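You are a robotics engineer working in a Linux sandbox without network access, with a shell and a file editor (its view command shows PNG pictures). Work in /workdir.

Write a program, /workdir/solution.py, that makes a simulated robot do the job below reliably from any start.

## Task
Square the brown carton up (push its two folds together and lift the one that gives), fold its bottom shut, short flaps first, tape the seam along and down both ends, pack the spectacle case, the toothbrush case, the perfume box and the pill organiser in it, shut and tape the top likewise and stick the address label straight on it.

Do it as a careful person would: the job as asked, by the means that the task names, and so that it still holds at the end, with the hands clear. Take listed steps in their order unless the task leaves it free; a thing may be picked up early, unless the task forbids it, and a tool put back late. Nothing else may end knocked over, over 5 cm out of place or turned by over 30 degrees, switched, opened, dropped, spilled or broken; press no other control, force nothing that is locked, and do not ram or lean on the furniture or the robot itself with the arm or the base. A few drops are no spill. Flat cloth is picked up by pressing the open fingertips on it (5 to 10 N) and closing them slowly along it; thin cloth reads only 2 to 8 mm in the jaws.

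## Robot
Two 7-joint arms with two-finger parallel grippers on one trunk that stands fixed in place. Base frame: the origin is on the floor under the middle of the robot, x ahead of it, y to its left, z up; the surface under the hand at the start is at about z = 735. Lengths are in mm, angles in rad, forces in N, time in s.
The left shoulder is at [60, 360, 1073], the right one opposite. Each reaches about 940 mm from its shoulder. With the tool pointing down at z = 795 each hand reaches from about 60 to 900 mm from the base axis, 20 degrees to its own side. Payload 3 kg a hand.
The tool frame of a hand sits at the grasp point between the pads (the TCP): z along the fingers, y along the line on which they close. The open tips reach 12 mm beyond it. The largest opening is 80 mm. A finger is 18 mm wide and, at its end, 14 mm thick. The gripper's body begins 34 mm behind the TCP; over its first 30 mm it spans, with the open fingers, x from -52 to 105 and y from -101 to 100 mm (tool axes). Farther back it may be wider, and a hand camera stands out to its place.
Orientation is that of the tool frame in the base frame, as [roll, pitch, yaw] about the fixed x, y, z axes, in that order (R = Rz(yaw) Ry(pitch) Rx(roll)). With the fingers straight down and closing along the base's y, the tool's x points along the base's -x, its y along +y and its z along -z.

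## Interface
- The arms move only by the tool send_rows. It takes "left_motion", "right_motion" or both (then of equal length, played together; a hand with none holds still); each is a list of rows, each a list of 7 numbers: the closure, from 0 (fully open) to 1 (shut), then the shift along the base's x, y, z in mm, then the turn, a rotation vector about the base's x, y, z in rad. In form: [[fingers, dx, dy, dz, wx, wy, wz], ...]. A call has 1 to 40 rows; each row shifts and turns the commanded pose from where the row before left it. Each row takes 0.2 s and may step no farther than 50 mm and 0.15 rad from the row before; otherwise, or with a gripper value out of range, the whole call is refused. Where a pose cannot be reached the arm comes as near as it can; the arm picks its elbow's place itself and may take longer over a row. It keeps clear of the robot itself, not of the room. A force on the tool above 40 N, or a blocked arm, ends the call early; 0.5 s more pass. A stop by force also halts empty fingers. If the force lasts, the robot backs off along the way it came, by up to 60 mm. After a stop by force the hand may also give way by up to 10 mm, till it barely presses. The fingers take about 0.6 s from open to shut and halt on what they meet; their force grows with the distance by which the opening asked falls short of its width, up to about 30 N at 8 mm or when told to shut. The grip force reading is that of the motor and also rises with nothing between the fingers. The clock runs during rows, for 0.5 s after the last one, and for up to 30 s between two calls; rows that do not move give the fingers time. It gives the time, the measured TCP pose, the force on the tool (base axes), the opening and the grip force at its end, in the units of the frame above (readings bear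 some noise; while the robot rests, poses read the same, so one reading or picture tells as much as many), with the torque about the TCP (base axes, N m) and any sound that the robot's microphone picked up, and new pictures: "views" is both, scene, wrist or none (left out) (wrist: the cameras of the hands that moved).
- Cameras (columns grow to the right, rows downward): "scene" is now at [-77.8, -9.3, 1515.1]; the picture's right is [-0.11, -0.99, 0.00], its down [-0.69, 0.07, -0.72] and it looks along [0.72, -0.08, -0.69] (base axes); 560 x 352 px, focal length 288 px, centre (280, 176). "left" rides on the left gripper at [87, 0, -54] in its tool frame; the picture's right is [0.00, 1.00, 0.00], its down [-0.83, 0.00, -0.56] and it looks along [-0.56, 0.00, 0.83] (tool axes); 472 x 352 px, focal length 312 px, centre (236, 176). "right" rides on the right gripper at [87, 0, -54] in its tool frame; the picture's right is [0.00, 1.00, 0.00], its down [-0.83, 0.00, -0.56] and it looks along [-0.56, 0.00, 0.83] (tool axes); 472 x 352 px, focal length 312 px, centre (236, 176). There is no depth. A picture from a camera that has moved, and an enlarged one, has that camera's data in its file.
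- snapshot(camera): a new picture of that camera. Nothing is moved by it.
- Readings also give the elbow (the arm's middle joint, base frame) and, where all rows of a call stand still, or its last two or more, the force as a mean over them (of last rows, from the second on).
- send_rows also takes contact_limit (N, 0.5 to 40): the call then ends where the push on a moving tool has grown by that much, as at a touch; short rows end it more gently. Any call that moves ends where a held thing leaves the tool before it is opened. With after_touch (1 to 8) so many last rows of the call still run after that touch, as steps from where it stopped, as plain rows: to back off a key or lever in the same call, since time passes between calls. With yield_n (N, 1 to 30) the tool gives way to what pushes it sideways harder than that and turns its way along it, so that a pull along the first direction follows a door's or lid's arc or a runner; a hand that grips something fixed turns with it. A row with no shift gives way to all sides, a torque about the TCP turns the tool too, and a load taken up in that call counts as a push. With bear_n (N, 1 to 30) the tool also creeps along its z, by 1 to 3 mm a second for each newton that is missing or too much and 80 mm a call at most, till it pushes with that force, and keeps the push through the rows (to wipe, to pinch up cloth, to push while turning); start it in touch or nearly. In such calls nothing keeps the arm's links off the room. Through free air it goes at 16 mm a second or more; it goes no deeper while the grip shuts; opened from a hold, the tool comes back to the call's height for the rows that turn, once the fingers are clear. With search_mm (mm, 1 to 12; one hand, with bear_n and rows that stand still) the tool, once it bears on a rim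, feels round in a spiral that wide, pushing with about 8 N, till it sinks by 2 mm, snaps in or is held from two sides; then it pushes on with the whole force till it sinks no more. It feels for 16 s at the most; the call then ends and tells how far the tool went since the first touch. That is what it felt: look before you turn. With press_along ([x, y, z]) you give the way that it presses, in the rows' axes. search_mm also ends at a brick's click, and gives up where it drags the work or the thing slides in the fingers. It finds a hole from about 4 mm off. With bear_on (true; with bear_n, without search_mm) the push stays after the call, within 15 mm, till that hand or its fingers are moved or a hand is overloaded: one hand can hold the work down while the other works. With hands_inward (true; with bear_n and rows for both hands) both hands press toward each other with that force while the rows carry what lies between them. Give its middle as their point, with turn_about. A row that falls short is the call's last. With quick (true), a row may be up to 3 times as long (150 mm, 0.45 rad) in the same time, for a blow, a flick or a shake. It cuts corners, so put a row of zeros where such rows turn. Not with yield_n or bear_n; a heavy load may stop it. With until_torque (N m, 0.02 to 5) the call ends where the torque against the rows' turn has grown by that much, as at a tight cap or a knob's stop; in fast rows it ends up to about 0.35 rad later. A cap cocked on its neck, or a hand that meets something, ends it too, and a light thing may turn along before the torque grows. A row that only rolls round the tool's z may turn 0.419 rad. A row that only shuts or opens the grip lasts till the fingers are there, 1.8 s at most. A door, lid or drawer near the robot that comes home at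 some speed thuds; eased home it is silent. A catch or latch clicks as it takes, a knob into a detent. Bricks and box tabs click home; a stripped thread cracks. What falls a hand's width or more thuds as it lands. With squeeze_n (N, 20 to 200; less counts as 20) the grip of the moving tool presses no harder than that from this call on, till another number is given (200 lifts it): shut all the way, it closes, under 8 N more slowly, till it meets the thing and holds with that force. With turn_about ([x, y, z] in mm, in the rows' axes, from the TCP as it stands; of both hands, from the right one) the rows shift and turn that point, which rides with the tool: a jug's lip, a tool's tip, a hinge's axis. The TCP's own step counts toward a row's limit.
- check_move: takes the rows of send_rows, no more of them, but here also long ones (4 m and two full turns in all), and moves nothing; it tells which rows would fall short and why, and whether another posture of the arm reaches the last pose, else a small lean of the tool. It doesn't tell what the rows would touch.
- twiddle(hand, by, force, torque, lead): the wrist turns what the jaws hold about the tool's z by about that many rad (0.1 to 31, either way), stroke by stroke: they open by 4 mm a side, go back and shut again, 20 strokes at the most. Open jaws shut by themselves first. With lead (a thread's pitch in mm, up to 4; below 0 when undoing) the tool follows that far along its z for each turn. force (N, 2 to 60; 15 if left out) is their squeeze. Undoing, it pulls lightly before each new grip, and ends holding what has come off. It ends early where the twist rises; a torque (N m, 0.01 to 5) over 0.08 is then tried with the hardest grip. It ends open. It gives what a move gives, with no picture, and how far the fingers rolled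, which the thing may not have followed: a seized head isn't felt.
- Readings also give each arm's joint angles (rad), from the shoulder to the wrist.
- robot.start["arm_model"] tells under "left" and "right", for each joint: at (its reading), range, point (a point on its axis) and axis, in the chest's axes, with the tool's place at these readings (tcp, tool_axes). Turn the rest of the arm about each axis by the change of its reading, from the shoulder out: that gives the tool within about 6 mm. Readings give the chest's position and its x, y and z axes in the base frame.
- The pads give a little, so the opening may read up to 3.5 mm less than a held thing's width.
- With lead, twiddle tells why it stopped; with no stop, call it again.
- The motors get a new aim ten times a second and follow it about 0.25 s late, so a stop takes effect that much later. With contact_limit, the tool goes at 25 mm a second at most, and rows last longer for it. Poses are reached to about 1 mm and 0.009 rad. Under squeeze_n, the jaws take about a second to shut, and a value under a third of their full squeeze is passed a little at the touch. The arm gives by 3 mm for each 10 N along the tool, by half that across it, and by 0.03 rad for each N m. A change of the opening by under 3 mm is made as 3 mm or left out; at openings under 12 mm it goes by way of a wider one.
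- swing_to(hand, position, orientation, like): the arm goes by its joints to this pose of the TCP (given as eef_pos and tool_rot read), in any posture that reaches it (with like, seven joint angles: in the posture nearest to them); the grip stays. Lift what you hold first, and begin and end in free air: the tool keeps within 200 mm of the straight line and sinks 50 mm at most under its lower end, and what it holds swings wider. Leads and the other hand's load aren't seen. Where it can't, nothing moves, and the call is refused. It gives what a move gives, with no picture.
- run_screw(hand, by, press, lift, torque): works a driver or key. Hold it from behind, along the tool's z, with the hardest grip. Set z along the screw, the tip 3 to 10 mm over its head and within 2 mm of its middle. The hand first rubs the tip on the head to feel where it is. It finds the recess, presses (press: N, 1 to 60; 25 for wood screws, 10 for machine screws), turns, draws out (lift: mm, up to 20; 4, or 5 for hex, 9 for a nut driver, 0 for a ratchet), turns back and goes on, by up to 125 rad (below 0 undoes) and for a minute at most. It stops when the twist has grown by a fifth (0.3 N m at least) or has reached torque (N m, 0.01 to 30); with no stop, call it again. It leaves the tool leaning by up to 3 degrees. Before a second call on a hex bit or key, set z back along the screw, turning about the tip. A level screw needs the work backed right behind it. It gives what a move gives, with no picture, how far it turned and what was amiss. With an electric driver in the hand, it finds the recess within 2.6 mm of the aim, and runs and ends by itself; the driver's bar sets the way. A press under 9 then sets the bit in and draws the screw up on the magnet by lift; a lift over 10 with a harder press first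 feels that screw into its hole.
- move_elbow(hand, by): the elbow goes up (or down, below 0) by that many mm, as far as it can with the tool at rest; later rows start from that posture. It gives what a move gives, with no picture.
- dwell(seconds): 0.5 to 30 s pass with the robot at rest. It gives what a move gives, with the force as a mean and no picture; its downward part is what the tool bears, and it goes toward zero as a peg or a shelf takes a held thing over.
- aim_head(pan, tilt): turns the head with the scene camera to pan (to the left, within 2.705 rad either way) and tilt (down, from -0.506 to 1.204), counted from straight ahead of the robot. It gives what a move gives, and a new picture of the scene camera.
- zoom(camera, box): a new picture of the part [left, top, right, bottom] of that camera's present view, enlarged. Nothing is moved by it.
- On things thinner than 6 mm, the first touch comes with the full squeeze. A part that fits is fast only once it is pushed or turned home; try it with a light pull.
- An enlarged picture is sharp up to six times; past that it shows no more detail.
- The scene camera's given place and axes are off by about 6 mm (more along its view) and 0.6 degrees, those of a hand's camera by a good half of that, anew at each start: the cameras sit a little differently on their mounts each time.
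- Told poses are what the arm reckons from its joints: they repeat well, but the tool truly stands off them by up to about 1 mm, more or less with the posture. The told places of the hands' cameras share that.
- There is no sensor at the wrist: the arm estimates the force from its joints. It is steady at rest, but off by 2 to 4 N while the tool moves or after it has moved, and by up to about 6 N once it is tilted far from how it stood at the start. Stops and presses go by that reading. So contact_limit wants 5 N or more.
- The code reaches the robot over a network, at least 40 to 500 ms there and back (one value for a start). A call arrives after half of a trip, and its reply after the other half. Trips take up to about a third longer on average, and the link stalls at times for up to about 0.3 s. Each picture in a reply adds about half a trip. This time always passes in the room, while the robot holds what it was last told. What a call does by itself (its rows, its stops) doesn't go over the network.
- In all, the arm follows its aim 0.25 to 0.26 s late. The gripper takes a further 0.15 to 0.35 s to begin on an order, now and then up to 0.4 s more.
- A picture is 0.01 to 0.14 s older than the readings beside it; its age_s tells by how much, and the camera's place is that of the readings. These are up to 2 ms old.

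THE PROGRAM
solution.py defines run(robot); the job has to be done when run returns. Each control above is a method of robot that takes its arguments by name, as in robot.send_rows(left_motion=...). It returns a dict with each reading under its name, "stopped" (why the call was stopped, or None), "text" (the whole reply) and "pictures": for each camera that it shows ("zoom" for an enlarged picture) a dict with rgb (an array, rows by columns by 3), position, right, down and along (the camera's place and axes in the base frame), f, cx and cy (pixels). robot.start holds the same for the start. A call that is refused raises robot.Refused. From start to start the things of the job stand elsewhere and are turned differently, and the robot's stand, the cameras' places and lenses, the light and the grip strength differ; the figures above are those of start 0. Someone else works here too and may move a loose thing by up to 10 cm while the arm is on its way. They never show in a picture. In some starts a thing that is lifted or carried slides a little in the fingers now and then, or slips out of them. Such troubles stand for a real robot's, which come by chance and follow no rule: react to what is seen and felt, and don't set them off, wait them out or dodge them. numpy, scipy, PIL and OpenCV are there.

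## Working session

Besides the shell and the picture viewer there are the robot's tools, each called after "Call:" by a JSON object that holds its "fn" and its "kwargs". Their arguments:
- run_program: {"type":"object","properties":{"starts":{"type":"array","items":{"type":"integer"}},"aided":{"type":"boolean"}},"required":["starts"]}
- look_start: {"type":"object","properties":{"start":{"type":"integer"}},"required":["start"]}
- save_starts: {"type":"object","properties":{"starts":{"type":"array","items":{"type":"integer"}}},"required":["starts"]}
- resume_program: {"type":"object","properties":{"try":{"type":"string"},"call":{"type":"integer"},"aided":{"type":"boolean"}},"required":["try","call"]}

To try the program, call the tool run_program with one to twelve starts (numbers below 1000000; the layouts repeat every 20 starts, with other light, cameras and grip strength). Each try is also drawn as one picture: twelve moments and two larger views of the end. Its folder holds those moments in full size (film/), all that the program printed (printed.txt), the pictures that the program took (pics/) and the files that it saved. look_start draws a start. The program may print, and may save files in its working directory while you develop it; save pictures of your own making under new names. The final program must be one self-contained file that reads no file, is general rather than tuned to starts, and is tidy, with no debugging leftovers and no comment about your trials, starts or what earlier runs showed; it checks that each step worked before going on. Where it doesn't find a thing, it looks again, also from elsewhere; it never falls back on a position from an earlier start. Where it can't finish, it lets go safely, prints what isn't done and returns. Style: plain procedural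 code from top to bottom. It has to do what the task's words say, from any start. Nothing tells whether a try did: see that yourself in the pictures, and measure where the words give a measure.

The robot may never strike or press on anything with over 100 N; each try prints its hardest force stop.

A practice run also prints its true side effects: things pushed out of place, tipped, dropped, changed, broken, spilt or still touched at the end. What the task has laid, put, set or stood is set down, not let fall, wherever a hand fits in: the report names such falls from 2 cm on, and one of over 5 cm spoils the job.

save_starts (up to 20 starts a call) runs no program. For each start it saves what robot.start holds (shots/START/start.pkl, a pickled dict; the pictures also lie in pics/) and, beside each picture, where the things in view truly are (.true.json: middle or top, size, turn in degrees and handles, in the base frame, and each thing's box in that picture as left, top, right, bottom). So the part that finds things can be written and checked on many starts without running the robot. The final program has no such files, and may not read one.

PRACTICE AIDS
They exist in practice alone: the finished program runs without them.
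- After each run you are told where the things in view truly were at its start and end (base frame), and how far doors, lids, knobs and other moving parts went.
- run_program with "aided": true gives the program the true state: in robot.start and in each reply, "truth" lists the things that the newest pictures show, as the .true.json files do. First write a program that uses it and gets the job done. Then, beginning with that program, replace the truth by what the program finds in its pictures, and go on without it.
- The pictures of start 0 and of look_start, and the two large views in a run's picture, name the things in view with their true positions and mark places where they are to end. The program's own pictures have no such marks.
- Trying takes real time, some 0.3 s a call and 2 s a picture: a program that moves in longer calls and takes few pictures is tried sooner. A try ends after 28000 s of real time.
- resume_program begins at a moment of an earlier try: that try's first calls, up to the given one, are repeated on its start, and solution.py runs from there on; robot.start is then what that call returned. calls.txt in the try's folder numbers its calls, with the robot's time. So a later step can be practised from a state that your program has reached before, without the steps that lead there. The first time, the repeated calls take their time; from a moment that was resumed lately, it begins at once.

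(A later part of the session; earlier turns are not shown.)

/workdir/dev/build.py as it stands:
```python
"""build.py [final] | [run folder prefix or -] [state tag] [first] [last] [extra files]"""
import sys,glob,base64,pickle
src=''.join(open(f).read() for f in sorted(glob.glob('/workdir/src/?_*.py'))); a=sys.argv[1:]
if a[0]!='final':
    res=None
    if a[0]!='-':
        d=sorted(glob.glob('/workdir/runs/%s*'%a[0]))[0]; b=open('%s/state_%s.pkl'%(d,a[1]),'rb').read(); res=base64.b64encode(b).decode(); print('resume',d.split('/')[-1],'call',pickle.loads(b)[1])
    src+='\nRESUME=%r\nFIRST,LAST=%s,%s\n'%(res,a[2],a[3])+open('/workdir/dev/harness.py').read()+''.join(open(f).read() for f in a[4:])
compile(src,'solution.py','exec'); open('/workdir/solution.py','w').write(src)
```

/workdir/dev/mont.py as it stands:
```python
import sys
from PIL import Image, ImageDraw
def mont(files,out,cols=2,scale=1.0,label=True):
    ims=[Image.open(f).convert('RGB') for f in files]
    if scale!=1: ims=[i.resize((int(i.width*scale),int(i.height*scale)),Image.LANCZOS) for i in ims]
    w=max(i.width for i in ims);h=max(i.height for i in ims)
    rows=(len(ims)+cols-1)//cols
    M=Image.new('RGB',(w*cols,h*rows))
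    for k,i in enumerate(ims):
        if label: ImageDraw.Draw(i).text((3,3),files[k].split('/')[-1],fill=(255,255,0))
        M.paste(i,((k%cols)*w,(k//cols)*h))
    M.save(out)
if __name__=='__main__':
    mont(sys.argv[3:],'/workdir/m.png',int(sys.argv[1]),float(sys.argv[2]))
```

View /workdir/m.png

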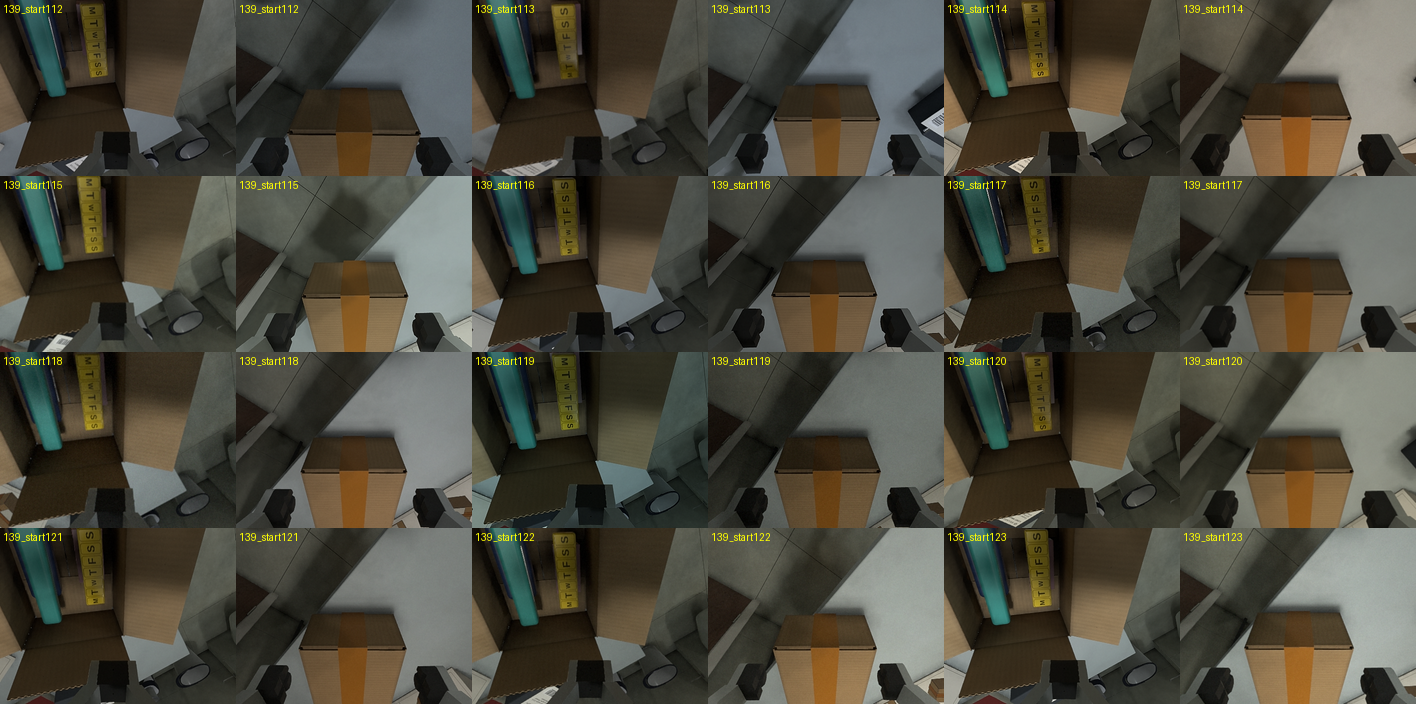

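Call:
{"fn": "run_program", "kwargs": {"starts": [124,125,126,127,128,129,130,131,132,133,134,135]}}

```text
start 124: the program ran to its end; ended at 917 s after 488 calls; force stops 0; side effects: none; picture: runs/140_start124/film.png
truly, at the start (base frame, mm): spectacle case middle [610.0, 357.0, 752.0], turned -79.0 degrees; brown carton inside top [660.0, 62.0, 823.0], turned -91.0 degrees; toothbrush case middle [692.0, -372.0, 748.0], turned -92.0 degrees; perfume box middle [723.0, 288.0, 753.0], turned -150.0 degrees; pill organiser middle [628.0, -419.0, 746.0], turned -95.0 degrees; address label middle [882.0, 314.0, 810.0], turned -84.0 degrees; brown carton back bottom flap middle [607.0, -107.0, 747.0], turned to 0.0 degrees (shut 90.0, open 0.0); brown carton back wall middle [701.0, -109.0, 747.0], turned to 178.0 degrees (shut 90.0, open 0.0); brown carton front bottom flap middle [611.0, 63.0, 737.0], turned to 0.0 degrees (shut 90.0, open 0.0); brown carton left bottom flap middle [616.0, 98.0, 744.0], turned to 0.0 degrees (shut 90.0, open 0.0); brown carton back top flap middle [795.0, -111.0, 747.0], turned to 0.0 degrees (shut 90.0, open 0.0); brown carton left wall middle [706.0, 96.0, 744.0], turned to 2.0 degrees (shut 90.0, open 0.0)
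truly, at the end (base frame, mm): brown carton middle [755.0, 21.0, 787.0], turned -50.0 degrees; address label middle [653.0, -62.0, 840.0], turned -140.0 degrees
truly, parts that move: brown carton back bottom flap turns from 90 (shut) to 0 (open) degrees: 0 at the start, -1.1 to 90.3 on the way, 90 at the end; brown carton back wall turns from 90 (shut) to 0 (open) degrees: 178 at the start, 50.5 to 178 on the way, 90.2 at the end; brown carton front bottom flap turns from 90 (shut) to 0 (open) degrees: 0 at the start, -0.9 to 90.3 on the way, 90 at the end; brown carton left bottom flap turns from 90 (shut) to 0 (open) degrees: 0 at the start, 0 to 97.6 on the way, 89.7 at the end; brown carton back top flap turns from 90 (shut) to 0 (open) degrees: 0 at the start, -69.7 to 90.3 on the way, 90.2 at the end; brown carton left wall turns from 90 (shut) to 0 (open) degrees: 2 at the start, 2 to 129.5 on the way, 89.8 at the end; brown carton left top flap turns from 90 (shut) to 0 (open) degrees: 0 at the start, -0.1 to 95.7 on the way, 89.9 at the end; brown carton front top flap turns from 90 (shut) to 0 (open) degrees: 0 at the start, -70 to 90.3 on the way, 90.2 at the end
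The carton is packed, taped and labelled.

start 125: the program ran to its end; ended at 1094 s after 538 calls; force stops 0; side effects: none; picture: runs/140_start125/film.png
truly, at the start (base frame, mm): brown carton middle [659.0, 58.0, 737.0], turned -89.0 degrees; spectacle case middle [626.0, 357.0, 752.0], turned -88.0 degrees; brown carton inside top [614.0, 57.0, 823.0], turned -89.0 degrees; toothbrush case middle [686.0, -412.0, 748.0], turned 80.0 degrees; perfume box middle [719.0, 303.0, 753.0], turned -91.0 degrees; pill organiser middle [605.0, -299.0, 746.0], turned -81.0 degrees; address label middle [820.0, 357.0, 810.0], turned -109.0 degrees; brown carton back bottom flap middle [569.0, -114.0, 747.0], turned to 0.0 degrees (shut 90.0, open 0.0); brown carton back wall middle [663.0, -111.0, 747.0], turned to 178.0 degrees (shut 90.0, open 0.0); brown carton back top flap middle [756.0, -109.0, 747.0], turned to 0.0 degrees (shut 90.0, open 0.0); brown carton front bottom flap middle [565.0, 56.0, 737.0], turned to 0.0 degrees (shut 90.0, open 0.0); brown carton left bottom flap middle [568.0, 92.0, 744.0], turned to 0.0 degrees (shut 90.0, open 0.0); label feeder middle [844.0, 349.0, 772.0], turned -109.0 degrees; brown carton left wall middle [658.0, 93.0, 744.0], turned to 2.0 degrees (shut 90.0, open 0.0); brown carton front top flap middle [753.0, 60.0, 737.0], turned to 0.0 degrees (shut 90.0, open 0.0)
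truly, at the end (base frame, mm): brown carton middle [754.0, 18.0, 787.0], turned -51.0 degrees; address label middle [652.0, -63.0, 840.0], turned -141.0 degrees
truly, parts that move: brown carton back bottom flap turns from 90 (shut) to 0 (open) degrees: 0 at the start, -0.5 to 90.3 on the way, 90 at the end; brown carton back wall turns from 90 (shut) to 0 (open) degrees: 178 at the start, 50.9 to 178 on the way, 90.2 at the end; brown carton back top flap turns from 90 (shut) to 0 (open) degrees: 0 at the start, -69.8 to 90.3 on the way, 90.2 at the end; brown carton front bottom flap turns from 90 (shut) to 0 (open) degrees: 0 at the start, -1.1 to 90.3 on the way, 90 at the end; brown carton left bottom flap turns from 90 (shut) to 0 (open) degrees: 0 at the start, 0 to 98.5 on the way, 89.7 at the end; brown carton left wall turns from 90 (shut) to 0 (open) degrees: 2 at the start, 2 to 129.1 on the way, 89.8 at the end; brown carton front top flap turns from 90 (shut) to 0 (open) degrees: 0 at the start, -68.9 to 90.3 on the way, 90.2 at the end; brown carton left top flap turns from 90 (shut) to 0 (open) degrees: 0 at the start, 0 to 96.4 on the way, 89.9 at the end
The carton is packed, taped and labelled.

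start 126: the program ran to its end; ended at 1092 s after 534 calls; force stops 0; side effects: none; picture: runs/140_start126/film.png
truly, at the start (base frame, mm): brown carton middle [702.0, -13.0, 737.0], turned -76.0 degrees; spectacle case middle [710.0, 220.0, 752.0], turned -112.0 degrees; brown carton inside top [658.0, -24.0, 823.0], turned -76.0 degrees; toothbrush case middle [742.0, -467.0, 748.0], turned -99.0 degrees; perfume box middle [781.0, 355.0, 753.0], turned -163.0 degrees; pill organiser middle [658.0, -460.0, 746.0], turned 71.0 degrees; address label middle [888.0, 249.0, 810.0], turned -80.0 degrees; brown carton left bottom flap middle [606.0, -1.0, 744.0], turned to 0.0 degrees (shut 90.0, open 0.0); brown carton left wall middle [693.0, 21.0, 744.0], turned to 2.0 degrees (shut 90.0, open 0.0); brown carton back bottom flap middle [652.0, -200.0, 747.0], turned to 0.0 degrees (shut 90.0, open 0.0); brown carton right bottom flap middle [664.0, -233.0, 740.0], turned to -0.0 degrees (shut 90.0, open 0.0); brown carton front bottom flap middle [611.0, -36.0, 737.0], turned to 0.0 degrees (shut 90.0, open 0.0); brown carton left top flap middle [780.0, 43.0, 744.0], turned to 0.0 degrees (shut 90.0, open 0.0); brown carton front top flap middle [793.0, 10.0, 737.0], turned to 0.0 degrees (shut 90.0, open 0.0); brown carton back wall middle [743.0, -178.0, 747.0], turned to 178.0 degrees (shut 90.0, open 0.0); label feeder middle [914.0, 254.0, 772.0], turned -80.0 degrees
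truly, at the end (base frame, mm): brown carton middle [758.0, -29.0, 787.0], turned -53.0 degrees; address label middle [654.0, -110.0, 840.0], turned -143.0 degrees
truly, parts that move: brown carton left bottom flap turns from 90 (shut) to 0 (open) degrees: 0 at the start, 0 to 96.2 on the way, 89.7 at the end; brown carton left wall turns from 90 (shut) to 0 (open) degrees: 2 at the start, 2 to 129.2 on the way, 89.7 at the end; brown carton back bottom flap turns from 90 (shut) to 0 (open) degrees: 0 at the start, -0.5 to 90.3 on the way, 90 at the end; brown carton right bottom flap turns from 90 (shut) to 0 (open) degrees: -0 at the start, -0 to 93.3 on the way, 89.7 at the end; brown carton front bottom flap turns from 90 (shut) to 0 (open) degrees: 0 at the start, -1.5 to 90.3 on the way, 90 at the end; brown carton left top flap turns from 90 (shut) to 0 (open) degrees: 0 at the start, 0 to 93.5 on the way, 89.9 at the end; brown carton front top flap turns from 90 (shut) to 0 (open) degrees: 0 at the start, -68.5 to 90.3 on the way, 90.2 at the end; brown carton back wall turns from 90 (shut) to 0 (open) degrees: 178 at the start, 50.8 to 178 on the way, 90.3 at the end
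Trying again, because the fingers missed the toothbrush case
The carton is packed, taped and labelled.

start 127: the program ran to its end; ended at 1072 s after 510 calls; force stops 0; side effects: none; picture: runs/140_start127/film.png
truly, at the start (base frame, mm): brown carton middle [737.0, -47.0, 737.0], turned -90.0 degrees; spectacle case middle [641.0, 293.0, 752.0], turned -9.0 degrees; brown carton inside top [692.0, -47.0, 823.0], turned -90.0 degrees; toothbrush case middle [705.0, -534.0, 748.0], turned -80.0 degrees; perfume box middle [734.0, 127.0, 753.0], turned 114.0 degrees; pill organiser middle [622.0, -515.0, 746.0], turned -107.0 degrees; address label middle [837.0, 213.0, 810.0], turned -90.0 degrees; brown carton back bottom flap middle [643.0, -217.0, 747.0], turned to 0.0 degrees (shut 90.0, open 0.0); brown carton back wall middle [737.0, -217.0, 747.0], turned to 178.0 degrees (shut 90.0, open 0.0); label feeder middle [863.0, 213.0, 772.0], turned -90.0 degrees; brown carton back top flap middle [831.0, -217.0, 747.0], turned to 0.0 degrees (shut 90.0, open 0.0); brown carton left bottom flap middle [647.0, -12.0, 744.0], turned to 0.0 degrees (shut 90.0, open 0.0); brown carton front bottom flap middle [643.0, -47.0, 737.0], turned to 0.0 degrees (shut 90.0, open 0.0); brown carton left wall middle [737.0, -12.0, 744.0], turned to 2.0 degrees (shut 90.0, open 0.0); red tape gun middle [846.0, -496.0, 764.0], turned -80.0 degrees; brown carton left top flap middle [827.0, -12.0, 744.0], turned to 0.0 degrees (shut 90.0, open 0.0)
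truly, at the end (base frame, mm): brown carton middle [759.0, -47.0, 787.0], turned -53.0 degrees; address label middle [652.0, -123.0, 840.0], turned -144.0 degrees
truly, parts that move: brown carton back bottom flap turns from 90 (shut) to 0 (open) degrees: 0 at the start, -3 to 90.3 on the way, 90 at the end; brown carton back wall turns from 90 (shut) to 0 (open) degrees: 178 at the start, 50.1 to 178 on the way, 90.2 at the end; brown carton back top flap turns from 90 (shut) to 0 (open) degrees: 0 at the start, -70.2 to 90.3 on the way, 90.2 at the end; brown carton left bottom flap turns from 90 (shut) to 0 (open) degrees: 0 at the start, 0 to 99.4 on the way, 89.7 at the end; brown carton front bottom flap turns from 90 (shut) to 0 (open) degrees: 0 at the start, -0.7 to 90.3 on the way, 90 at the end; brown carton left wall turns from 90 (shut) to 0 (open) degrees: 2 at the start, 2 to 129.9 on the way, 89.8 at the end; brown carton left top flap turns from 90 (shut) to 0 (open) degrees: 0 at the start, 0 to 94.6 on the way, 89.9 at the end; brown carton front top flap turns from 90 (shut) to 0 (open) degrees: 0 at the start, -70.3 to 90.3 on the way, 90.2 at the end
The carton is packed, taped and labelled.

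start 128: the program ran to its end; ended at 1162 s after 548 calls; force stops 0; side effects: none; picture: runs/140_start128/film.png
truly, at the start (base frame, mm): brown carton middle [750.0, -22.0, 737.0], turned -89.0 degrees; spectacle case middle [754.0, 335.0, 752.0], turned -20.0 degrees; brown carton inside top [706.0, -23.0, 823.0], turned -89.0 degrees; toothbrush case middle [756.0, -414.0, 748.0], turned -89.0 degrees; perfume box middle [745.0, 177.0, 753.0], turned -102.0 degrees; pill organiser middle [652.0, -378.0, 746.0], turned -102.0 degrees; address label middle [908.0, 299.0, 810.0], turned -73.0 degrees; brown carton back bottom flap middle [660.0, -194.0, 747.0], turned to 0.0 degrees (shut 90.0, open 0.0); brown carton back wall middle [754.0, -191.0, 747.0], turned to 178.0 degrees (shut 90.0, open 0.0); brown carton front bottom flap middle [656.0, -24.0, 737.0], turned to 0.0 degrees (shut 90.0, open 0.0); brown carton left bottom flap middle [659.0, 11.0, 744.0], turned to 0.0 degrees (shut 90.0, open 0.0); brown carton back top flap middle [848.0, -189.0, 747.0], turned to 0.0 degrees (shut 90.0, open 0.0); brown carton left wall middle [749.0, 13.0, 744.0], turned to 2.0 degrees (shut 90.0, open 0.0); label feeder middle [933.0, 307.0, 772.0], turned -73.0 degrees
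truly, at the end (base frame, mm): brown carton middle [755.0, -37.0, 787.0], turned -52.0 degrees; address label middle [654.0, -123.0, 840.0], turned -142.0 degrees
truly, parts that move: brown carton back bottom flap turns from 90 (shut) to 0 (open) degrees: 0 at the start, -0.4 to 90.3 on the way, 90 at the end; brown carton back wall turns from 90 (shut) to 0 (open) degrees: 178 at the start, 50.8 to 178 on the way, 90.1 at the end; brown carton front bottom flap turns from 90 (shut) to 0 (open) degrees: 0 at the start, -0.7 to 90.3 on the way, 90 at the end; brown carton left bottom flap turns from 90 (shut) to 0 (open) degrees: 0 at the start, 0 to 97.4 on the way, 89.7 at the end; brown carton back top flap turns from 90 (shut) to 0 (open) degrees: 0 at the start, -70.1 to 90.3 on the way, 90.2 at the end; brown carton left wall turns from 90 (shut) to 0 (open) degrees: 2 at the start, 2 to 129.2 on the way, 89.9 at the end; brown carton left top flap turns from 90 (shut) to 0 (open) degrees: 0 at the start, 0 to 95.1 on the way, 89.9 at the end; brown carton front top flap turns from 90 (shut) to 0 (open) degrees: 0 at the start, -67.5 to 90.3 on the way, 90.2 at the end
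The carton is packed, taped and labelled.

start 129: the program ran to its end; ended at 982 s after 534 calls; force stops 1, the hardest at 85 N; side effects: none; picture: runs/140_start129/film.png
truly, at the start (base frame, mm): brown carton middle [737.0, 53.0, 737.0], turned -90.0 degrees; spectacle case middle [595.0, 297.0, 752.0], turned -89.0 degrees; brown carton inside top [692.0, 53.0, 823.0], turned -90.0 degrees; toothbrush case middle [692.0, -372.0, 748.0], turned -92.0 degrees; perfume box middle [735.0, 301.0, 753.0], turned 102.0 degrees; pill organiser middle [617.0, -357.0, 746.0], turned -93.0 degrees; address label middle [837.0, 313.0, 810.0], turned -90.0 degrees; brown carton back bottom flap middle [643.0, -117.0, 747.0], turned to 0.0 degrees (shut 90.0, open 0.0); brown carton back wall middle [737.0, -117.0, 747.0], turned to 178.0 degrees (shut 90.0, open 0.0); brown carton back top flap middle [831.0, -117.0, 747.0], turned to 0.0 degrees (shut 90.0, open 0.0); brown carton left bottom flap middle [647.0, 88.0, 744.0], turned to 0.0 degrees (shut 90.0, open 0.0); brown carton left wall middle [737.0, 88.0, 744.0], turned to 2.0 degrees (shut 90.0, open 0.0); brown carton front bottom flap middle [643.0, 53.0, 737.0], turned to 0.0 degrees (shut 90.0, open 0.0); label feeder middle [863.0, 313.0, 772.0], turned -90.0 degrees; red tape gun middle [846.0, -396.0, 764.0], turned -80.0 degrees; brown carton left top flap middle [827.0, 88.0, 744.0], turned to 0.0 degrees (shut 90.0, open 0.0)
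truly, at the end (base frame, mm): brown carton middle [755.0, 29.0, 787.0], turned -49.0 degrees; address label middle [656.0, -58.0, 840.0], turned -139.0 degrees
truly, parts that move: brown carton back bottom flap turns from 90 (shut) to 0 (open) degrees: 0 at the start, -0.6 to 90.3 on the way, 90 at the end; brown carton back wall turns from 90 (shut) to 0 (open) degrees: 178 at the start, 50.2 to 178 on the way, 90.2 at the end; brown carton back top flap turns from 90 (shut) to 0 (open) degrees: 0 at the start, -71.1 to 90.3 on the way, 90.2 at the end; brown carton left bottom flap turns from 90 (shut) to 0 (open) degrees: 0 at the start, 0 to 98.6 on the way, 89.7 at the end; brown carton left wall turns from 90 (shut) to 0 (open) degrees: 2 at the start, 2 to 129.8 on the way, 89.8 at the end; brown carton front bottom flap turns from 90 (shut) to 0 (open) degrees: 0 at the start, -1.5 to 90.3 on the way, 90 at the end; brown carton left top flap turns from 90 (shut) to 0 (open) degrees: 0 at the start, -0.1 to 96.8 on the way, 89.9 at the end; brown carton front top flap turns from 90 (shut) to 0 (open) degrees: 0 at the start, -70.6 to 90.3 on the way, 90.2 at the end
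Trying again, because a swing was stopped: stopped (left hand): the held thing left the tool; the commanded pose is now the measured one
Trying again, because a move was stopped: stopped in row 2 (left hand): the force on the tool passed its limit at 85 N (the readings are from after the stop); the commanded pose is now the measured one
Trying again, because a move was stopped: stopped in row 6 (right hand): the held thing left the tool; the commanded pose is now the measured one
The carton is packed, taped and labelled.

start 130: the program ran to its end; ended at 656 s after 346 calls; force stops 0; side effects: none; picture: runs/140_start130/film.png
truly, at the start (base frame, mm): spectacle case middle [685.0, 354.0, 752.0], turned 160.0 degrees; brown carton inside top [647.0, -21.0, 823.0], turned -85.0 degrees; toothbrush case middle [740.0, -427.0, 748.0], turned -84.0 degrees; perfume box middle [740.0, 189.0, 753.0], turned 49.0 degrees; pill organiser middle [671.0, -442.0, 746.0], turned -92.0 degrees; address label middle [901.0, 306.0, 810.0], turned -96.0 degrees; brown carton back bottom flap middle [611.0, -194.0, 747.0], turned to 0.0 degrees (shut 90.0, open 0.0); brown carton back wall middle [705.0, -187.0, 747.0], turned to 178.0 degrees (shut 90.0, open 0.0); brown carton front bottom flap middle [597.0, -25.0, 737.0], turned to 0.0 degrees (shut 90.0, open 0.0); brown carton left bottom flap middle [598.0, 10.0, 744.0], turned to 0.0 degrees (shut 90.0, open 0.0); brown carton back top flap middle [798.0, -179.0, 747.0], turned to 0.0 degrees (shut 90.0, open 0.0); brown carton left wall middle [688.0, 18.0, 744.0], turned to 2.0 degrees (shut 90.0, open 0.0)
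truly, at the end (base frame, mm): brown carton middle [749.0, -65.0, 787.0], turned -122.0 degrees; spectacle case middle [705.0, -50.0, 759.0], turned 57.0 degrees; brown carton inside top [676.0, -19.0, 743.0], turned -122.0 degrees; toothbrush case middle [735.0, -447.0, 748.0], turned -84.0 degrees; perfume box middle [640.0, 16.0, 759.0], turned -126.0 degrees; pill organiser middle [674.0, -442.0, 746.0], turned -92.0 degrees; address label middle [901.0, 306.0, 810.0], turned -96.0 degrees
truly, parts that move: brown carton back bottom flap turns from 90 (shut) to 0 (open) degrees: 0 at the start, -1 to 90.3 on the way, 90.2 at the end; brown carton back wall turns from 90 (shut) to 0 (open) degrees: 178 at the start, 50.5 to 178 on the way, 90.2 at the end; brown carton front bottom flap turns from 90 (shut) to 0 (open) degrees: 0 at the start, -0.7 to 90.3 on the way, 90.2 at the end; brown carton left bottom flap turns from 90 (shut) to 0 (open) degrees: 0 at the start, 0 to 98.4 on the way, 89.9 at the end; brown carton back top flap turns from 90 (shut) to 0 (open) degrees: 0 at the start, -70.2 to 2 on the way, -61 at the end; brown carton left wall turns from 90 (shut) to 0 (open) degrees: 2 at the start, 2 to 129.5 on the way, 89.8 at the end; brown carton left top flap turns from 90 (shut) to 0 (open) degrees: 0 at the start, 0 to 0 on the way, -0 at the end; brown carton front top flap turns from 90 (shut) to 0 (open) degrees: 0 at the start, -68.4 to 1.8 on the way, -62.9 at the end
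Trying again, because something is in the way of the fingers
Trying again, because something is in the way of the fingers
Trying again, because something is in the way of the fingers
Stopping, because something is in the way of the fingers
Not done: pack the toothbrush case; pack the pill organiser; fold the top shut; tape the top; lay the label on; press the label down straight; put the tape gun back

start 131: the program ran to its end; ended at 191 s after 125 calls; force stops 3, the hardest at 49 N; side effects: none; picture: runs/140_start131/film.png
truly, at the start (base frame, mm): brown carton middle [681.0, 51.0, 737.0], turned -87.0 degrees; spectacle case middle [734.0, 364.0, 752.0], turned 178.0 degrees; brown carton inside top [637.0, 49.0, 823.0], turned -87.0 degrees; toothbrush case middle [699.0, -358.0, 748.0], turned -94.0 degrees; perfume box middle [700.0, 249.0, 753.0], turned -137.0 degrees; pill organiser middle [641.0, -369.0, 746.0], turned -93.0 degrees; address label middle [870.0, 265.0, 810.0], turned -78.0 degrees; brown carton back bottom flap middle [597.0, -124.0, 747.0], turned to 0.0 degrees (shut 90.0, open 0.0); brown carton left bottom flap middle [589.0, 81.0, 744.0], turned to 0.0 degrees (shut 90.0, open 0.0); brown carton left wall middle [679.0, 86.0, 744.0], turned to 2.0 degrees (shut 90.0, open 0.0); brown carton back wall middle [691.0, -118.0, 747.0], turned to 178.0 degrees (shut 90.0, open 0.0); brown carton left top flap middle [769.0, 92.0, 744.0], turned to 0.0 degrees (shut 90.0, open 0.0); brown carton front bottom flap middle [588.0, 46.0, 737.0], turned to 0.0 degrees (shut 90.0, open 0.0); label feeder middle [895.0, 270.0, 772.0], turned -78.0 degrees; brown carton back top flap middle [785.0, -113.0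, 747.0], turned to 0.0 degrees (shut 90.0, open 0.0); brown carton front top flap middle [775.0, 57.0, 737.0], turned to 0.0 degrees (shut 90.0, open 0.0)
truly, at the end (base frame, mm): brown carton middle [681.0, 51.0, 737.0], turned -87.0 degrees; spectacle case middle [734.0, 364.0, 752.0], turned 178.0 degrees; brown carton inside top [637.0, 49.0, 823.0], turned -87.0 degrees; toothbrush case middle [701.0, -379.0, 748.0], turned -94.0 degrees; perfume box middle [652.0, 235.0, 753.0], turned -135.0 degrees; pill organiser middle [641.0, -369.0, 746.0], turned -93.0 degrees; address label middle [870.0, 265.0, 810.0], turned -78.0 degrees
truly, parts that move: brown carton back bottom flap turns from 90 (shut) to 0 (open) degrees: 0 at the start, 0 to 0 on the way, 0 at the end; brown carton left bottom flap turns from 90 (shut) to 0 (open) degrees: 0 at the start, 0 to 0 on the way, 0 at the end; brown carton left wall turns from 90 (shut) to 0 (open) degrees: 2 at the start, 2 to 2 on the way, 2 at the end; brown carton back wall turns from 90 (shut) to 0 (open) degrees: 178 at the start, 178 to 178 on the way, 178 at the end; brown carton left top flap turns from 90 (shut) to 0 (open) degrees: 0 at the start, 0 to 0 on the way, 0 at the end; brown carton front bottom flap turns from 90 (shut) to 0 (open) degrees: 0 at the start, 0 to 0 on the way, 0 at the end; brown carton back top flap turns from 90 (shut) to 0 (open) degrees: 0 at the start, 0 to 0 on the way, 0 at the end; brown carton front top flap turns from 90 (shut) to 0 (open) degrees: 0 at the start, 0 to 0 on the way, 0 at the end
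Trying again, because a move was stopped: stopped in row 9 (left hand): the force on the tool passed its limit at 49 N (the readings are from after the stop); the commanded pose is now the measured one
Trying again, because a move was stopped: stopped in row 9 (left hand): the force on the tool passed its limit at 40 N (the readings are from after the stop); the commanded pose is now the measured one
Stopping, because a move was stopped: stopped in row 9 (left hand): the force on the tool passed its limit at 48 N (the readings are from after the stop); the commanded pose is now the measured one
Not done: open the carton; square the carton up; bend the short bottom flaps in; fold the bottom shut; tape the bottom; turn the carton over; spread the top flaps; pack the spectacle case; pack the perfume box; pack the toothbrush case; pack the pill organiser; fold the top shut; tape the top; lay the label on; press the label down straight; put the tape gun back

start 132: the program ran to its end; ended at 1058 s after 520 calls; force stops 0; side effects: none; picture: runs/140_start132/film.png
truly, at the start (base frame, mm): spectacle case middle [617.0, 334.0, 752.0], turned 74.0 degrees; brown carton inside top [695.0, 61.0, 823.0], turned -95.0 degrees; toothbrush case middle [646.0, -363.0, 748.0], turned -89.0 degrees; perfume box middle [715.0, 367.0, 753.0], turned 70.0 degrees; pill organiser middle [583.0, -393.0, 746.0], turned -78.0 degrees; address label middle [808.0, 271.0, 810.0], turned -99.0 degrees; brown carton left bottom flap middle [653.0, 100.0, 744.0], turned to 0.0 degrees (shut 90.0, open 0.0); brown carton back bottom flap middle [629.0, -104.0, 747.0], turned to 0.0 degrees (shut 90.0, open 0.0); brown carton front bottom flap middle [646.0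, 65.0, 737.0], turned to 0.0 degrees (shut 90.0, open 0.0); brown carton left wall middle [742.0, 91.0, 744.0], turned to 2.0 degrees (shut 90.0, open 0.0); label feeder middle [834.0, 267.0, 772.0], turned -99.0 degrees; brown carton back wall middle [723.0, -113.0, 747.0], turned to 178.0 degrees (shut 90.0, open 0.0); brown carton left top flap middle [832.0, 83.0, 744.0], turned to 0.0 degrees (shut 90.0, open 0.0); brown carton front top flap middle [832.0, 48.0, 737.0], turned to 0.0 degrees (shut 90.0, open 0.0); brown carton back top flap middle [816.0, -122.0, 747.0], turned to 0.0 degrees (shut 90.0, open 0.0)
truly, at the end (base frame, mm): brown carton middle [738.0, -14.0, 787.0], turned -53.0 degrees; address label middle [633.0, -93.0, 840.0], turned -143.0 degrees
truly, parts that move: brown carton left bottom flap turns from 90 (shut) to 0 (open) degrees: 0 at the start, 0 to 98.2 on the way, 89.7 at the end; brown carton back bottom flap turns from 90 (shut) to 0 (open) degrees: 0 at the start, -0.3 to 90.3 on the way, 90 at the end; brown carton front bottom flap turns from 90 (shut) to 0 (open) degrees: 0 at the start, -0.9 to 90.3 on the way, 90 at the end; brown carton left wall turns from 90 (shut) to 0 (open) degrees: 2 at the start, 2 to 129.8 on the way, 89.8 at the end; brown carton back wall turns from 90 (shut) to 0 (open) degrees: 178 at the start, 50.2 to 178 on the way, 90.2 at the end; brown carton left top flap turns from 90 (shut) to 0 (open) degrees: 0 at the start, -0.2 to 95.4 on the way, 89.9 at the end; brown carton front top flap turns from 90 (shut) to 0 (open) degrees: 0 at the start, -68.2 to 90.3 on the way, 90.2 at the end; brown carton back top flap turns from 90 (shut) to 0 (open) degrees: 0 at the start, -70.8 to 90.3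 on the way, 90.2 at the end
The carton is packed, taped and labelled.

start 133: the program ran to its end; ended at 1031 s after 509 calls; force stops 0; side effects: none; picture: runs/140_start133/film.png
truly, at the start (base frame, mm): spectacle case middle [622.0, 113.0, 752.0], turned -88.0 degrees; brown carton inside top [692.0, -147.0, 823.0], turned -90.0 degrees; toothbrush case middle [694.0, -624.0, 748.0], turned -83.0 degrees; perfume box middle [723.0, 136.0, 753.0], turned 121.0 degrees; pill organiser middle [632.0, -601.0, 746.0], turned 93.0 degrees; address label middle [837.0, 113.0, 810.0], turned -90.0 degrees; brown carton back bottom flap middle [643.0, -317.0, 747.0], turned to 0.0 degrees (shut 90.0, open 0.0); brown carton right bottom flap middle [647.0, -352.0, 740.0], turned to -0.0 degrees (shut 90.0, open 0.0); brown carton back wall middle [737.0, -317.0, 747.0], turned to 178.0 degrees (shut 90.0, open 0.0); brown carton front bottom flap middle [643.0, -147.0, 737.0], turned to 0.0 degrees (shut 90.0, open 0.0); brown carton left bottom flap middle [647.0, -112.0, 744.0], turned to 0.0 degrees (shut 90.0, open 0.0); brown carton left wall middle [737.0, -112.0, 744.0], turned to 2.0 degrees (shut 90.0, open 0.0)
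truly, at the end (base frame, mm): brown carton middle [751.0, -48.0, 787.0], turned -57.0 degrees; address label middle [639.0, -121.0, 840.0], turned -147.0 degrees
truly, parts that move: brown carton back bottom flap turns from 90 (shut) to 0 (open) degrees: 0 at the start, -0.1 to 90.3 on the way, 90 at the end; brown carton right bottom flap turns from 90 (shut) to 0 (open) degrees: -0 at the start, -0 to 92.9 on the way, 89.7 at the end; brown carton back wall turns from 90 (shut) to 0 (open) degrees: 178 at the start, 50.6 to 178 on the way, 90.3 at the end; brown carton front bottom flap turns from 90 (shut) to 0 (open) degrees: 0 at the start, -1.5 to 90.3 on the way, 90 at the end; brown carton left bottom flap turns from 90 (shut) to 0 (open) degrees: 0 at the start, 0 to 99.3 on the way, 89.7 at the end; brown carton left wall turns from 90 (shut) to 0 (open) degrees: 2 at the start, 2 to 129.4 on the way, 89.7 at the end; brown carton left top flap turns from 90 (shut) to 0 (open) degrees: 0 at the start, 0 to 96.6 on the way, 89.9 at the end; brown carton front top flap turns from 90 (shut) to 0 (open) degrees: 0 at the start, -67.8 to 90.3 on the way, 90.2 at the end
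The carton is packed, taped and labelled.

start 134: the program ran to its end; ended at 903 s after 486 calls; force stops 0; side effects: none; picture: runs/140_start134/film.png
truly, at the start (base frame, mm): spectacle case middle [615.0, 276.0, 752.0], turned 95.0 degrees; brown carton inside top [668.0, -26.0, 823.0], turned -93.0 degrees; toothbrush case middle [673.0, -465.0, 748.0], turned -82.0 degrees; perfume box middle [703.0, 228.0, 753.0], turned -72.0 degrees; pill organiser middle [591.0, -396.0, 746.0], turned 77.0 degrees; address label middle [814.0, 200.0, 810.0], turned -93.0 degrees; brown carton back bottom flap middle [611.0, -193.0, 747.0], turned to 0.0 degrees (shut 90.0, open 0.0); brown carton right bottom flap middle [613.0, -228.0, 740.0], turned to -0.0 degrees (shut 90.0, open 0.0); brown carton back wall middle [705.0, -197.0, 747.0], turned to 178.0 degrees (shut 90.0, open 0.0); brown carton front bottom flap middle [619.0, -23.0, 737.0], turned to 0.0 degrees (shut 90.0, open 0.0); brown carton left bottom flap middle [625.0, 12.0, 744.0], turned to 0.0 degrees (shut 90.0, open 0.0); brown carton back top flap middle [798.0, -202.0, 747.0], turned to 0.0 degrees (shut 90.0, open 0.0); brown carton left wall middle [714.0, 7.0, 744.0], turned to 2.0 degrees (shut 90.0, open 0.0); brown carton front top flap middle [806.0, -32.0, 737.0], turned to 0.0 degrees (shut 90.0, open 0.0); brown carton left top flap middle [804.0, 3.0, 744.0], turned to 0.0 degrees (shut 90.0, open 0.0)
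truly, at the end (base frame, mm): brown carton middle [732.0, -51.0, 787.0], turned -55.0 degrees; address label middle [628.0, -127.0, 840.0], turned -145.0 degrees
truly, parts that move: brown carton back bottom flap turns from 90 (shut) to 0 (open) degrees: 0 at the start, -0.7 to 90.3 on the way, 90 at the end; brown carton right bottom flap turns from 90 (shut) to 0 (open) degrees: -0 at the start, -0 to 92.1 on the way, 89.7 at the end; brown carton back wall turns from 90 (shut) to 0 (open) degrees: 178 at the start, 50.6 to 178 on the way, 90 at the end; brown carton front bottom flap turns from 90 (shut) to 0 (open) degrees: 0 at the start, -1.4 to 90.3 on the way, 90 at the end; brown carton left bottom flap turns from 90 (shut) to 0 (open) degrees: 0 at the start, 0 to 95.3 on the way, 89.7 at the end; brown carton back top flap turns from 90 (shut) to 0 (open) degrees: 0 at the start, -70.5 to 90.3 on the way, 90.2 at the end; brown carton left wall turns from 90 (shut) to 0 (open) degrees: 2 at the start, 2 to 129.4 on the way, 90 at the end; brown carton front top flap turns from 90 (shut) to 0 (open) degrees: 0 at the start, -68.2 to 90.3 on the way, 90.2 at the end
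The carton is packed, taped and labelled.

start 135: the program ran to its end; ended at 424 s after 236 calls; force stops 0; side effects: none; picture: runs/140_start135/film.png
truly, at the start (base frame, mm): brown carton middle [744.0, -39.0, 737.0], turned -85.0 degrees; spectacle case middle [770.0, 271.0, 752.0], turned 172.0 degrees; brown carton inside top [699.0, -43.0, 823.0], turned -85.0 degrees; toothbrush case middle [809.0, -458.0, 748.0], turned -89.0 degrees; perfume box middle [840.0, 164.0, 753.0], turned 66.0 degrees; pill organiser middle [714.0, -547.0, 746.0], turned -65.0 degrees; address label middle [947.0, 223.0, 810.0], turned -72.0 degrees; brown carton back bottom flap middle [665.0, -216.0, 747.0], turned to 0.0 degrees (shut 90.0, open 0.0); brown carton back wall middle [759.0, -208.0, 747.0], turned to 178.0 degrees (shut 90.0, open 0.0); brown carton front bottom flap middle [650.0, -47.0, 737.0], turned to 0.0 degrees (shut 90.0, open 0.0); brown carton left bottom flap middle [651.0, -12.0, 744.0], turned to 0.0 degrees (shut 90.0, open 0.0); brown carton back top flap middle [852.0, -200.0, 747.0], turned to 0.0 degrees (shut 90.0, open 0.0); brown carton left wall middle [741.0, -4.0, 744.0], turned to 2.0 degrees (shut 90.0, open 0.0)
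truly, at the end (base frame, mm): brown carton middle [656.0, -62.0, 871.0], turned -52.0 degrees; spectacle case middle [770.0, 271.0, 752.0], turned 172.0 degrees; toothbrush case middle [796.0, -458.0, 748.0], turned -100.0 degrees; perfume box middle [840.0, 164.0, 753.0], turned 66.0 degrees; pill organiser middle [714.0, -547.0, 746.0], turned -65.0 degrees; address label middle [947.0, 223.0, 810.0], turned -72.0 degrees
truly, parts that move: brown carton back bottom flap turns from 90 (shut) to 0 (open) degrees: 0 at the start, -2 to 90.3 on the way, 52.4 at the end; brown carton back wall turns from 90 (shut) to 0 (open) degrees: 178 at the start, 50.4 to 178 on the way, 90.1 at the end; brown carton front bottom flap turns from 90 (shut) to 0 (open) degrees: 0 at the start, -1.4 to 90.3 on the way, 52.4 at the end; brown carton left bottom flap turns from 90 (shut) to 0 (open) degrees: 0 at the start, 0 to 97.3 on the way, 87.5 at the end; brown carton back top flap turns from 90 (shut) to 0 (open) degrees: 0 at the start, -0.3 to 2 on the way, 1.9 at the end; brown carton left wall turns from 90 (shut) to 0 (open) degrees: 2 at the start, 2 to 129.6 on the way, 89.9 at the end; brown carton left top flap turns from 90 (shut) to 0 (open) degrees: 0 at the start, 0 to 0 on the way, 0 at the end; brown carton front top flap turns from 90 (shut) to 0 (open) degrees: 0 at the start, -0.4 to 0.9 on the way, -0.4 at the end
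Trying again, because something is in the way of the fingers
Trying again, because something is in the way of the fingers
Trying again, because something is in the way of the fingers
Stopping, because something is in the way of the fingers
Not done: tape the bottom; turn the carton over; spread the top flaps; pack the spectacle case; pack the perfume box; pack the toothbrush case; pack the pill organiser; fold the top shut; tape the top; lay the label on; press the label down straight; put the tape gun back
```

```bash
cd /workdir && for r in 130 131 135; do ls runs/140_start$r/pics/*.png | sort -t/ -k4 -n | tail -12 | xargs -n1 basename | tr '\n' ' '; echo; done; python3 dev/mont.py 3 .8 $(ls runs/140_start130/pics/*.png | tail -2) runs/140_start130/film/10_* $(ls runs/140_start131/pics/*.png | tail -3 | head -2) runs/140_start131/film/10_*  $(ls runs/140_start135/pics/*.png | tail -2) runs/140_start135/film/10_*
```

```text
343_zoom.png 346_zoom.png 347_right.png 355_zoom.png 358_zoom.png 359_right.png 368_zoom.png 371_zoom.png 372_right.png 380_zoom.png 383_zoom.png 384_right.png 
083_right.png 092_zoom.png 093_left.png 094_right.png 108_zoom.png 114_zoom.png 115_left.png 116_right.png 129_zoom.png 135_zoom.png 136_left.png 137_right.png 
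234_zoom.png 235_right.png 238_zoom.png 239_right.png 248_zoom.png 249_zoom.png 252_zoom.png 253_right.png 257_zoom.png 258_right.png 262_zoom.png 263_right.png 
```

View /workdir/m.png

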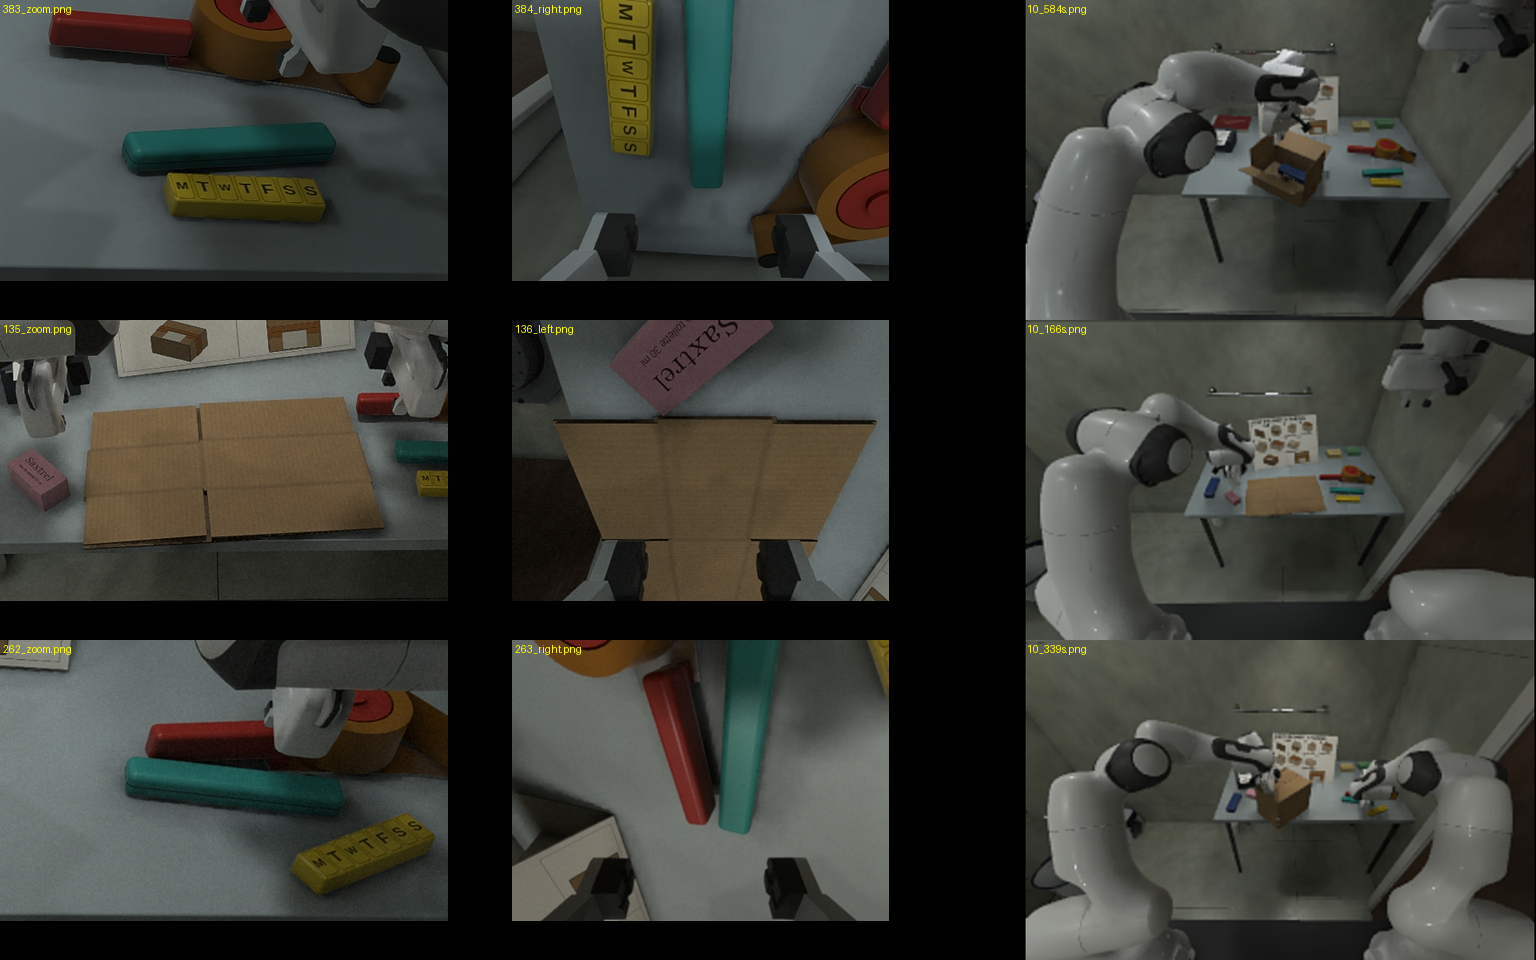

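```bash
cd /workdir && cat dev/harness.py | head -70; cat dev/f.sh dev/lg.sh; python3 dev/build.py - - 0 12
```

```text
# ---- dev harness
import pickle, base64, builtins, traceback, time
from PIL import Image
np.set_printoptions(precision=1, suppress=True, linewidth=200)
TR = {}; N = [0]
def log(*a):
    with open('log.txt', 'a') as f: builtins.print('[%d]' % N[0], *a, file=f)
_call = call
def extra():
    return ' | '.join(l for l in S['text'].split('\n') if not any(l.startswith(k) for k in('time_s','left_','right_','chest','head pan','pictures','stops so')) and 'joints allow' not in l).replace('the force on the tool changed by as much as was asked','touch').replace("; the commanded pose now lies on the row's line, as far along as the tool got",'')[:170]
def call(name, **k):
    N[0] += 1
    r = _call(name, **k); t = r.get('truth')
    if t:
        t = t['things'] if isinstance(t, dict) else t
        TR.update({x['name']: x for x in t}); S['seen'] = [x['name'] for x in t]
    if name in ('send_rows', 'swing_to') and (r.get('stopped') or 'reach' in r['text'] or 'thud' in r['text'] or 'crack' in r['text']): log('  ', name, extra())
    return r
def show(tag=''):
    log(tag, *['%s p%s F%s w%s g%s' % (h[0], np.array(S[h+'_eef_pos']), np.array(S[h+'_contact_force']), S[h+'_width'], S[h+'_grasp_force']) for h in HANDS], extra())
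def true_place(name):
    try:
        if name in ITEMS: t = TR[name]; return vec(*t['centre'][:2], t['yaw'])
        if name == 'tape gun': t = TR['red tape gun']; return vec(*t['handles'][0][:2], t['yaw'])
        if name == 'label': t = TR['address label']; return vec(*t['centre'][:2], t['yaw'] + 90)
        c = TR['brown carton']
        if name == 'flat carton': return vec(*(vec(*c['centre'][:2]) + 85 * heading(c['yaw'])[0][:2]), c['yaw'] + 90)
        return vec(*(vec(*c['centre']) - (1 if c['centre'][2] < 830 else -1) * 86.75 * np.cross(UP, heading(c['yaw'])[0]))[:2], c['yaw'])
    except KeyError: return None
def err(name, p):
    t = true_place(name)
    return '' if t is None else 'err %s' % vec(*(p - t)[:2], wrap(p[2] - t[2]))
def true_flaps():
    k = 't' if S['upright'] else 'b'
    return ' '.join(n.split()[2][:2] + '=%g' % t['now'] for n, t in sorted(TR.items()) if 'now' in t and n in S.get('seen', ()) and n.split()[3][0] == k)
def save(view, name, boxes=None, colour=None):
    im = view['rgb'].copy()
    if colour: m = mask(view, colour).astype(np.uint8); im[(m - cv2.erode(m, np.ones((3, 3), np.uint8))) > 0] = (0, 255, 255); im[view['hidden']] //= 2
    if boxes is not None: s = silhouette(view, boxes); im[(s - cv2.erode(s, np.ones((3, 3), np.uint8))) > 0] = (255, 0, 0)
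    Image.fromarray(im).save(name + '.png')
_fit = fit
def fit(model, guess, spread, colour, views, *a):
    v, m = _fit(model, guess, spread, colour, views, *a); S['fit'] = (v, m)
    S.setdefault('fits', []).append(round(float(m), 2))
    for i, view in enumerate(views[:3]): save(view, 'f%03d_%d' % (N[0], i), model(*v), colour)
    if len(a) > 1 or len(guess) > 3 or len(views) > 1: pickle.dump(dict(views=[{k: x for k, x in w.items() if k not in COLOURS} for w in views], S=state(), TR=dict(TR), guess=guess), open('f%03d.pkl' % N[0], 'wb'))
    return v, m
_locate = locate
def locate(name, *hands):
    S['fits'] = []; p = _locate(name, *hands); log(name, hands or '', p, err(name, p), sorted(set(S['fits']))[:-4:-1], *([S['upset'], S['fit'][0][3:], '%.1f' % S['lift'], TR.get('red tape gun', {}).get('tilt')] if name == 'tape gun' else ['ON SIDE'] if name in ITEMS and S['size'][name] != ITEMS[name][0] else [])); return p
_measure = measure_carton
def measure_carton(flaps, *hands):
    S['fits'] = []
    try: return _measure(flaps, *hands)
    finally: v = S['fit'][0]; log('carton', v, err('carton', v[:3]), S['fits'], true_flaps())
_hub = hub
def hub():
    h = _hub(); t = TR.get('red tape gun'); o = ''
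    if t and 'red tape gun' in S['seen']:
        p, R = pose('right'); G = GRASPS['taping'][1] @ R.T; H = G @ (vec(*t['handles'][0]) - p); D = G @ (vec(*t['centre']) - t['handles'][0]); o = 'true tcp %s dir %s' % (-H, D)
    b = S.get('hub', h); log('hub', h.sum(), '%.3f' % ((h ^ b).sum() / max((h | b).sum(), 1)), o, 'grip', S['right_grasp_force'], 'F', S['right_contact_force']); return h
_ml = measure_label
def measure_label():
    S['fits'] = []
    try: return _ml()
    finally: t = TR.get('address label', {}); log('label on', S['fit'][0], err('label', S['fit'][0]), S['fits'], t.get('tilt'), t.get('foot_top_z'))
_plan = plan
def plan(hand, routes, *a, **k):
    r = _plan(hand, routes, *a, **k)
f () 
{ 
    awk -v a=$2 -v b=$3 '{n=substr($1,2)+0; if(n>=a&&n<=b)print}' runs/$1/log.txt | cut -c1-230 | sed 's/  */ /g'
}
#!/bin/bash
for d in $(ls -d /workdir/runs/$(basename $(ls -d /workdir/runs/[0-9]* | tail -1) | cut -c1-3)*); do echo "=== $(basename $d)"; cut -c1-260 $d/log.txt | sed 's/ w0.0 g[12].\..//g; s/  */ /g; s/\[ /[/g' | grep -E "${1:-.}"; grep -A12 Traceback $d/printed.txt | tail -6; done
```

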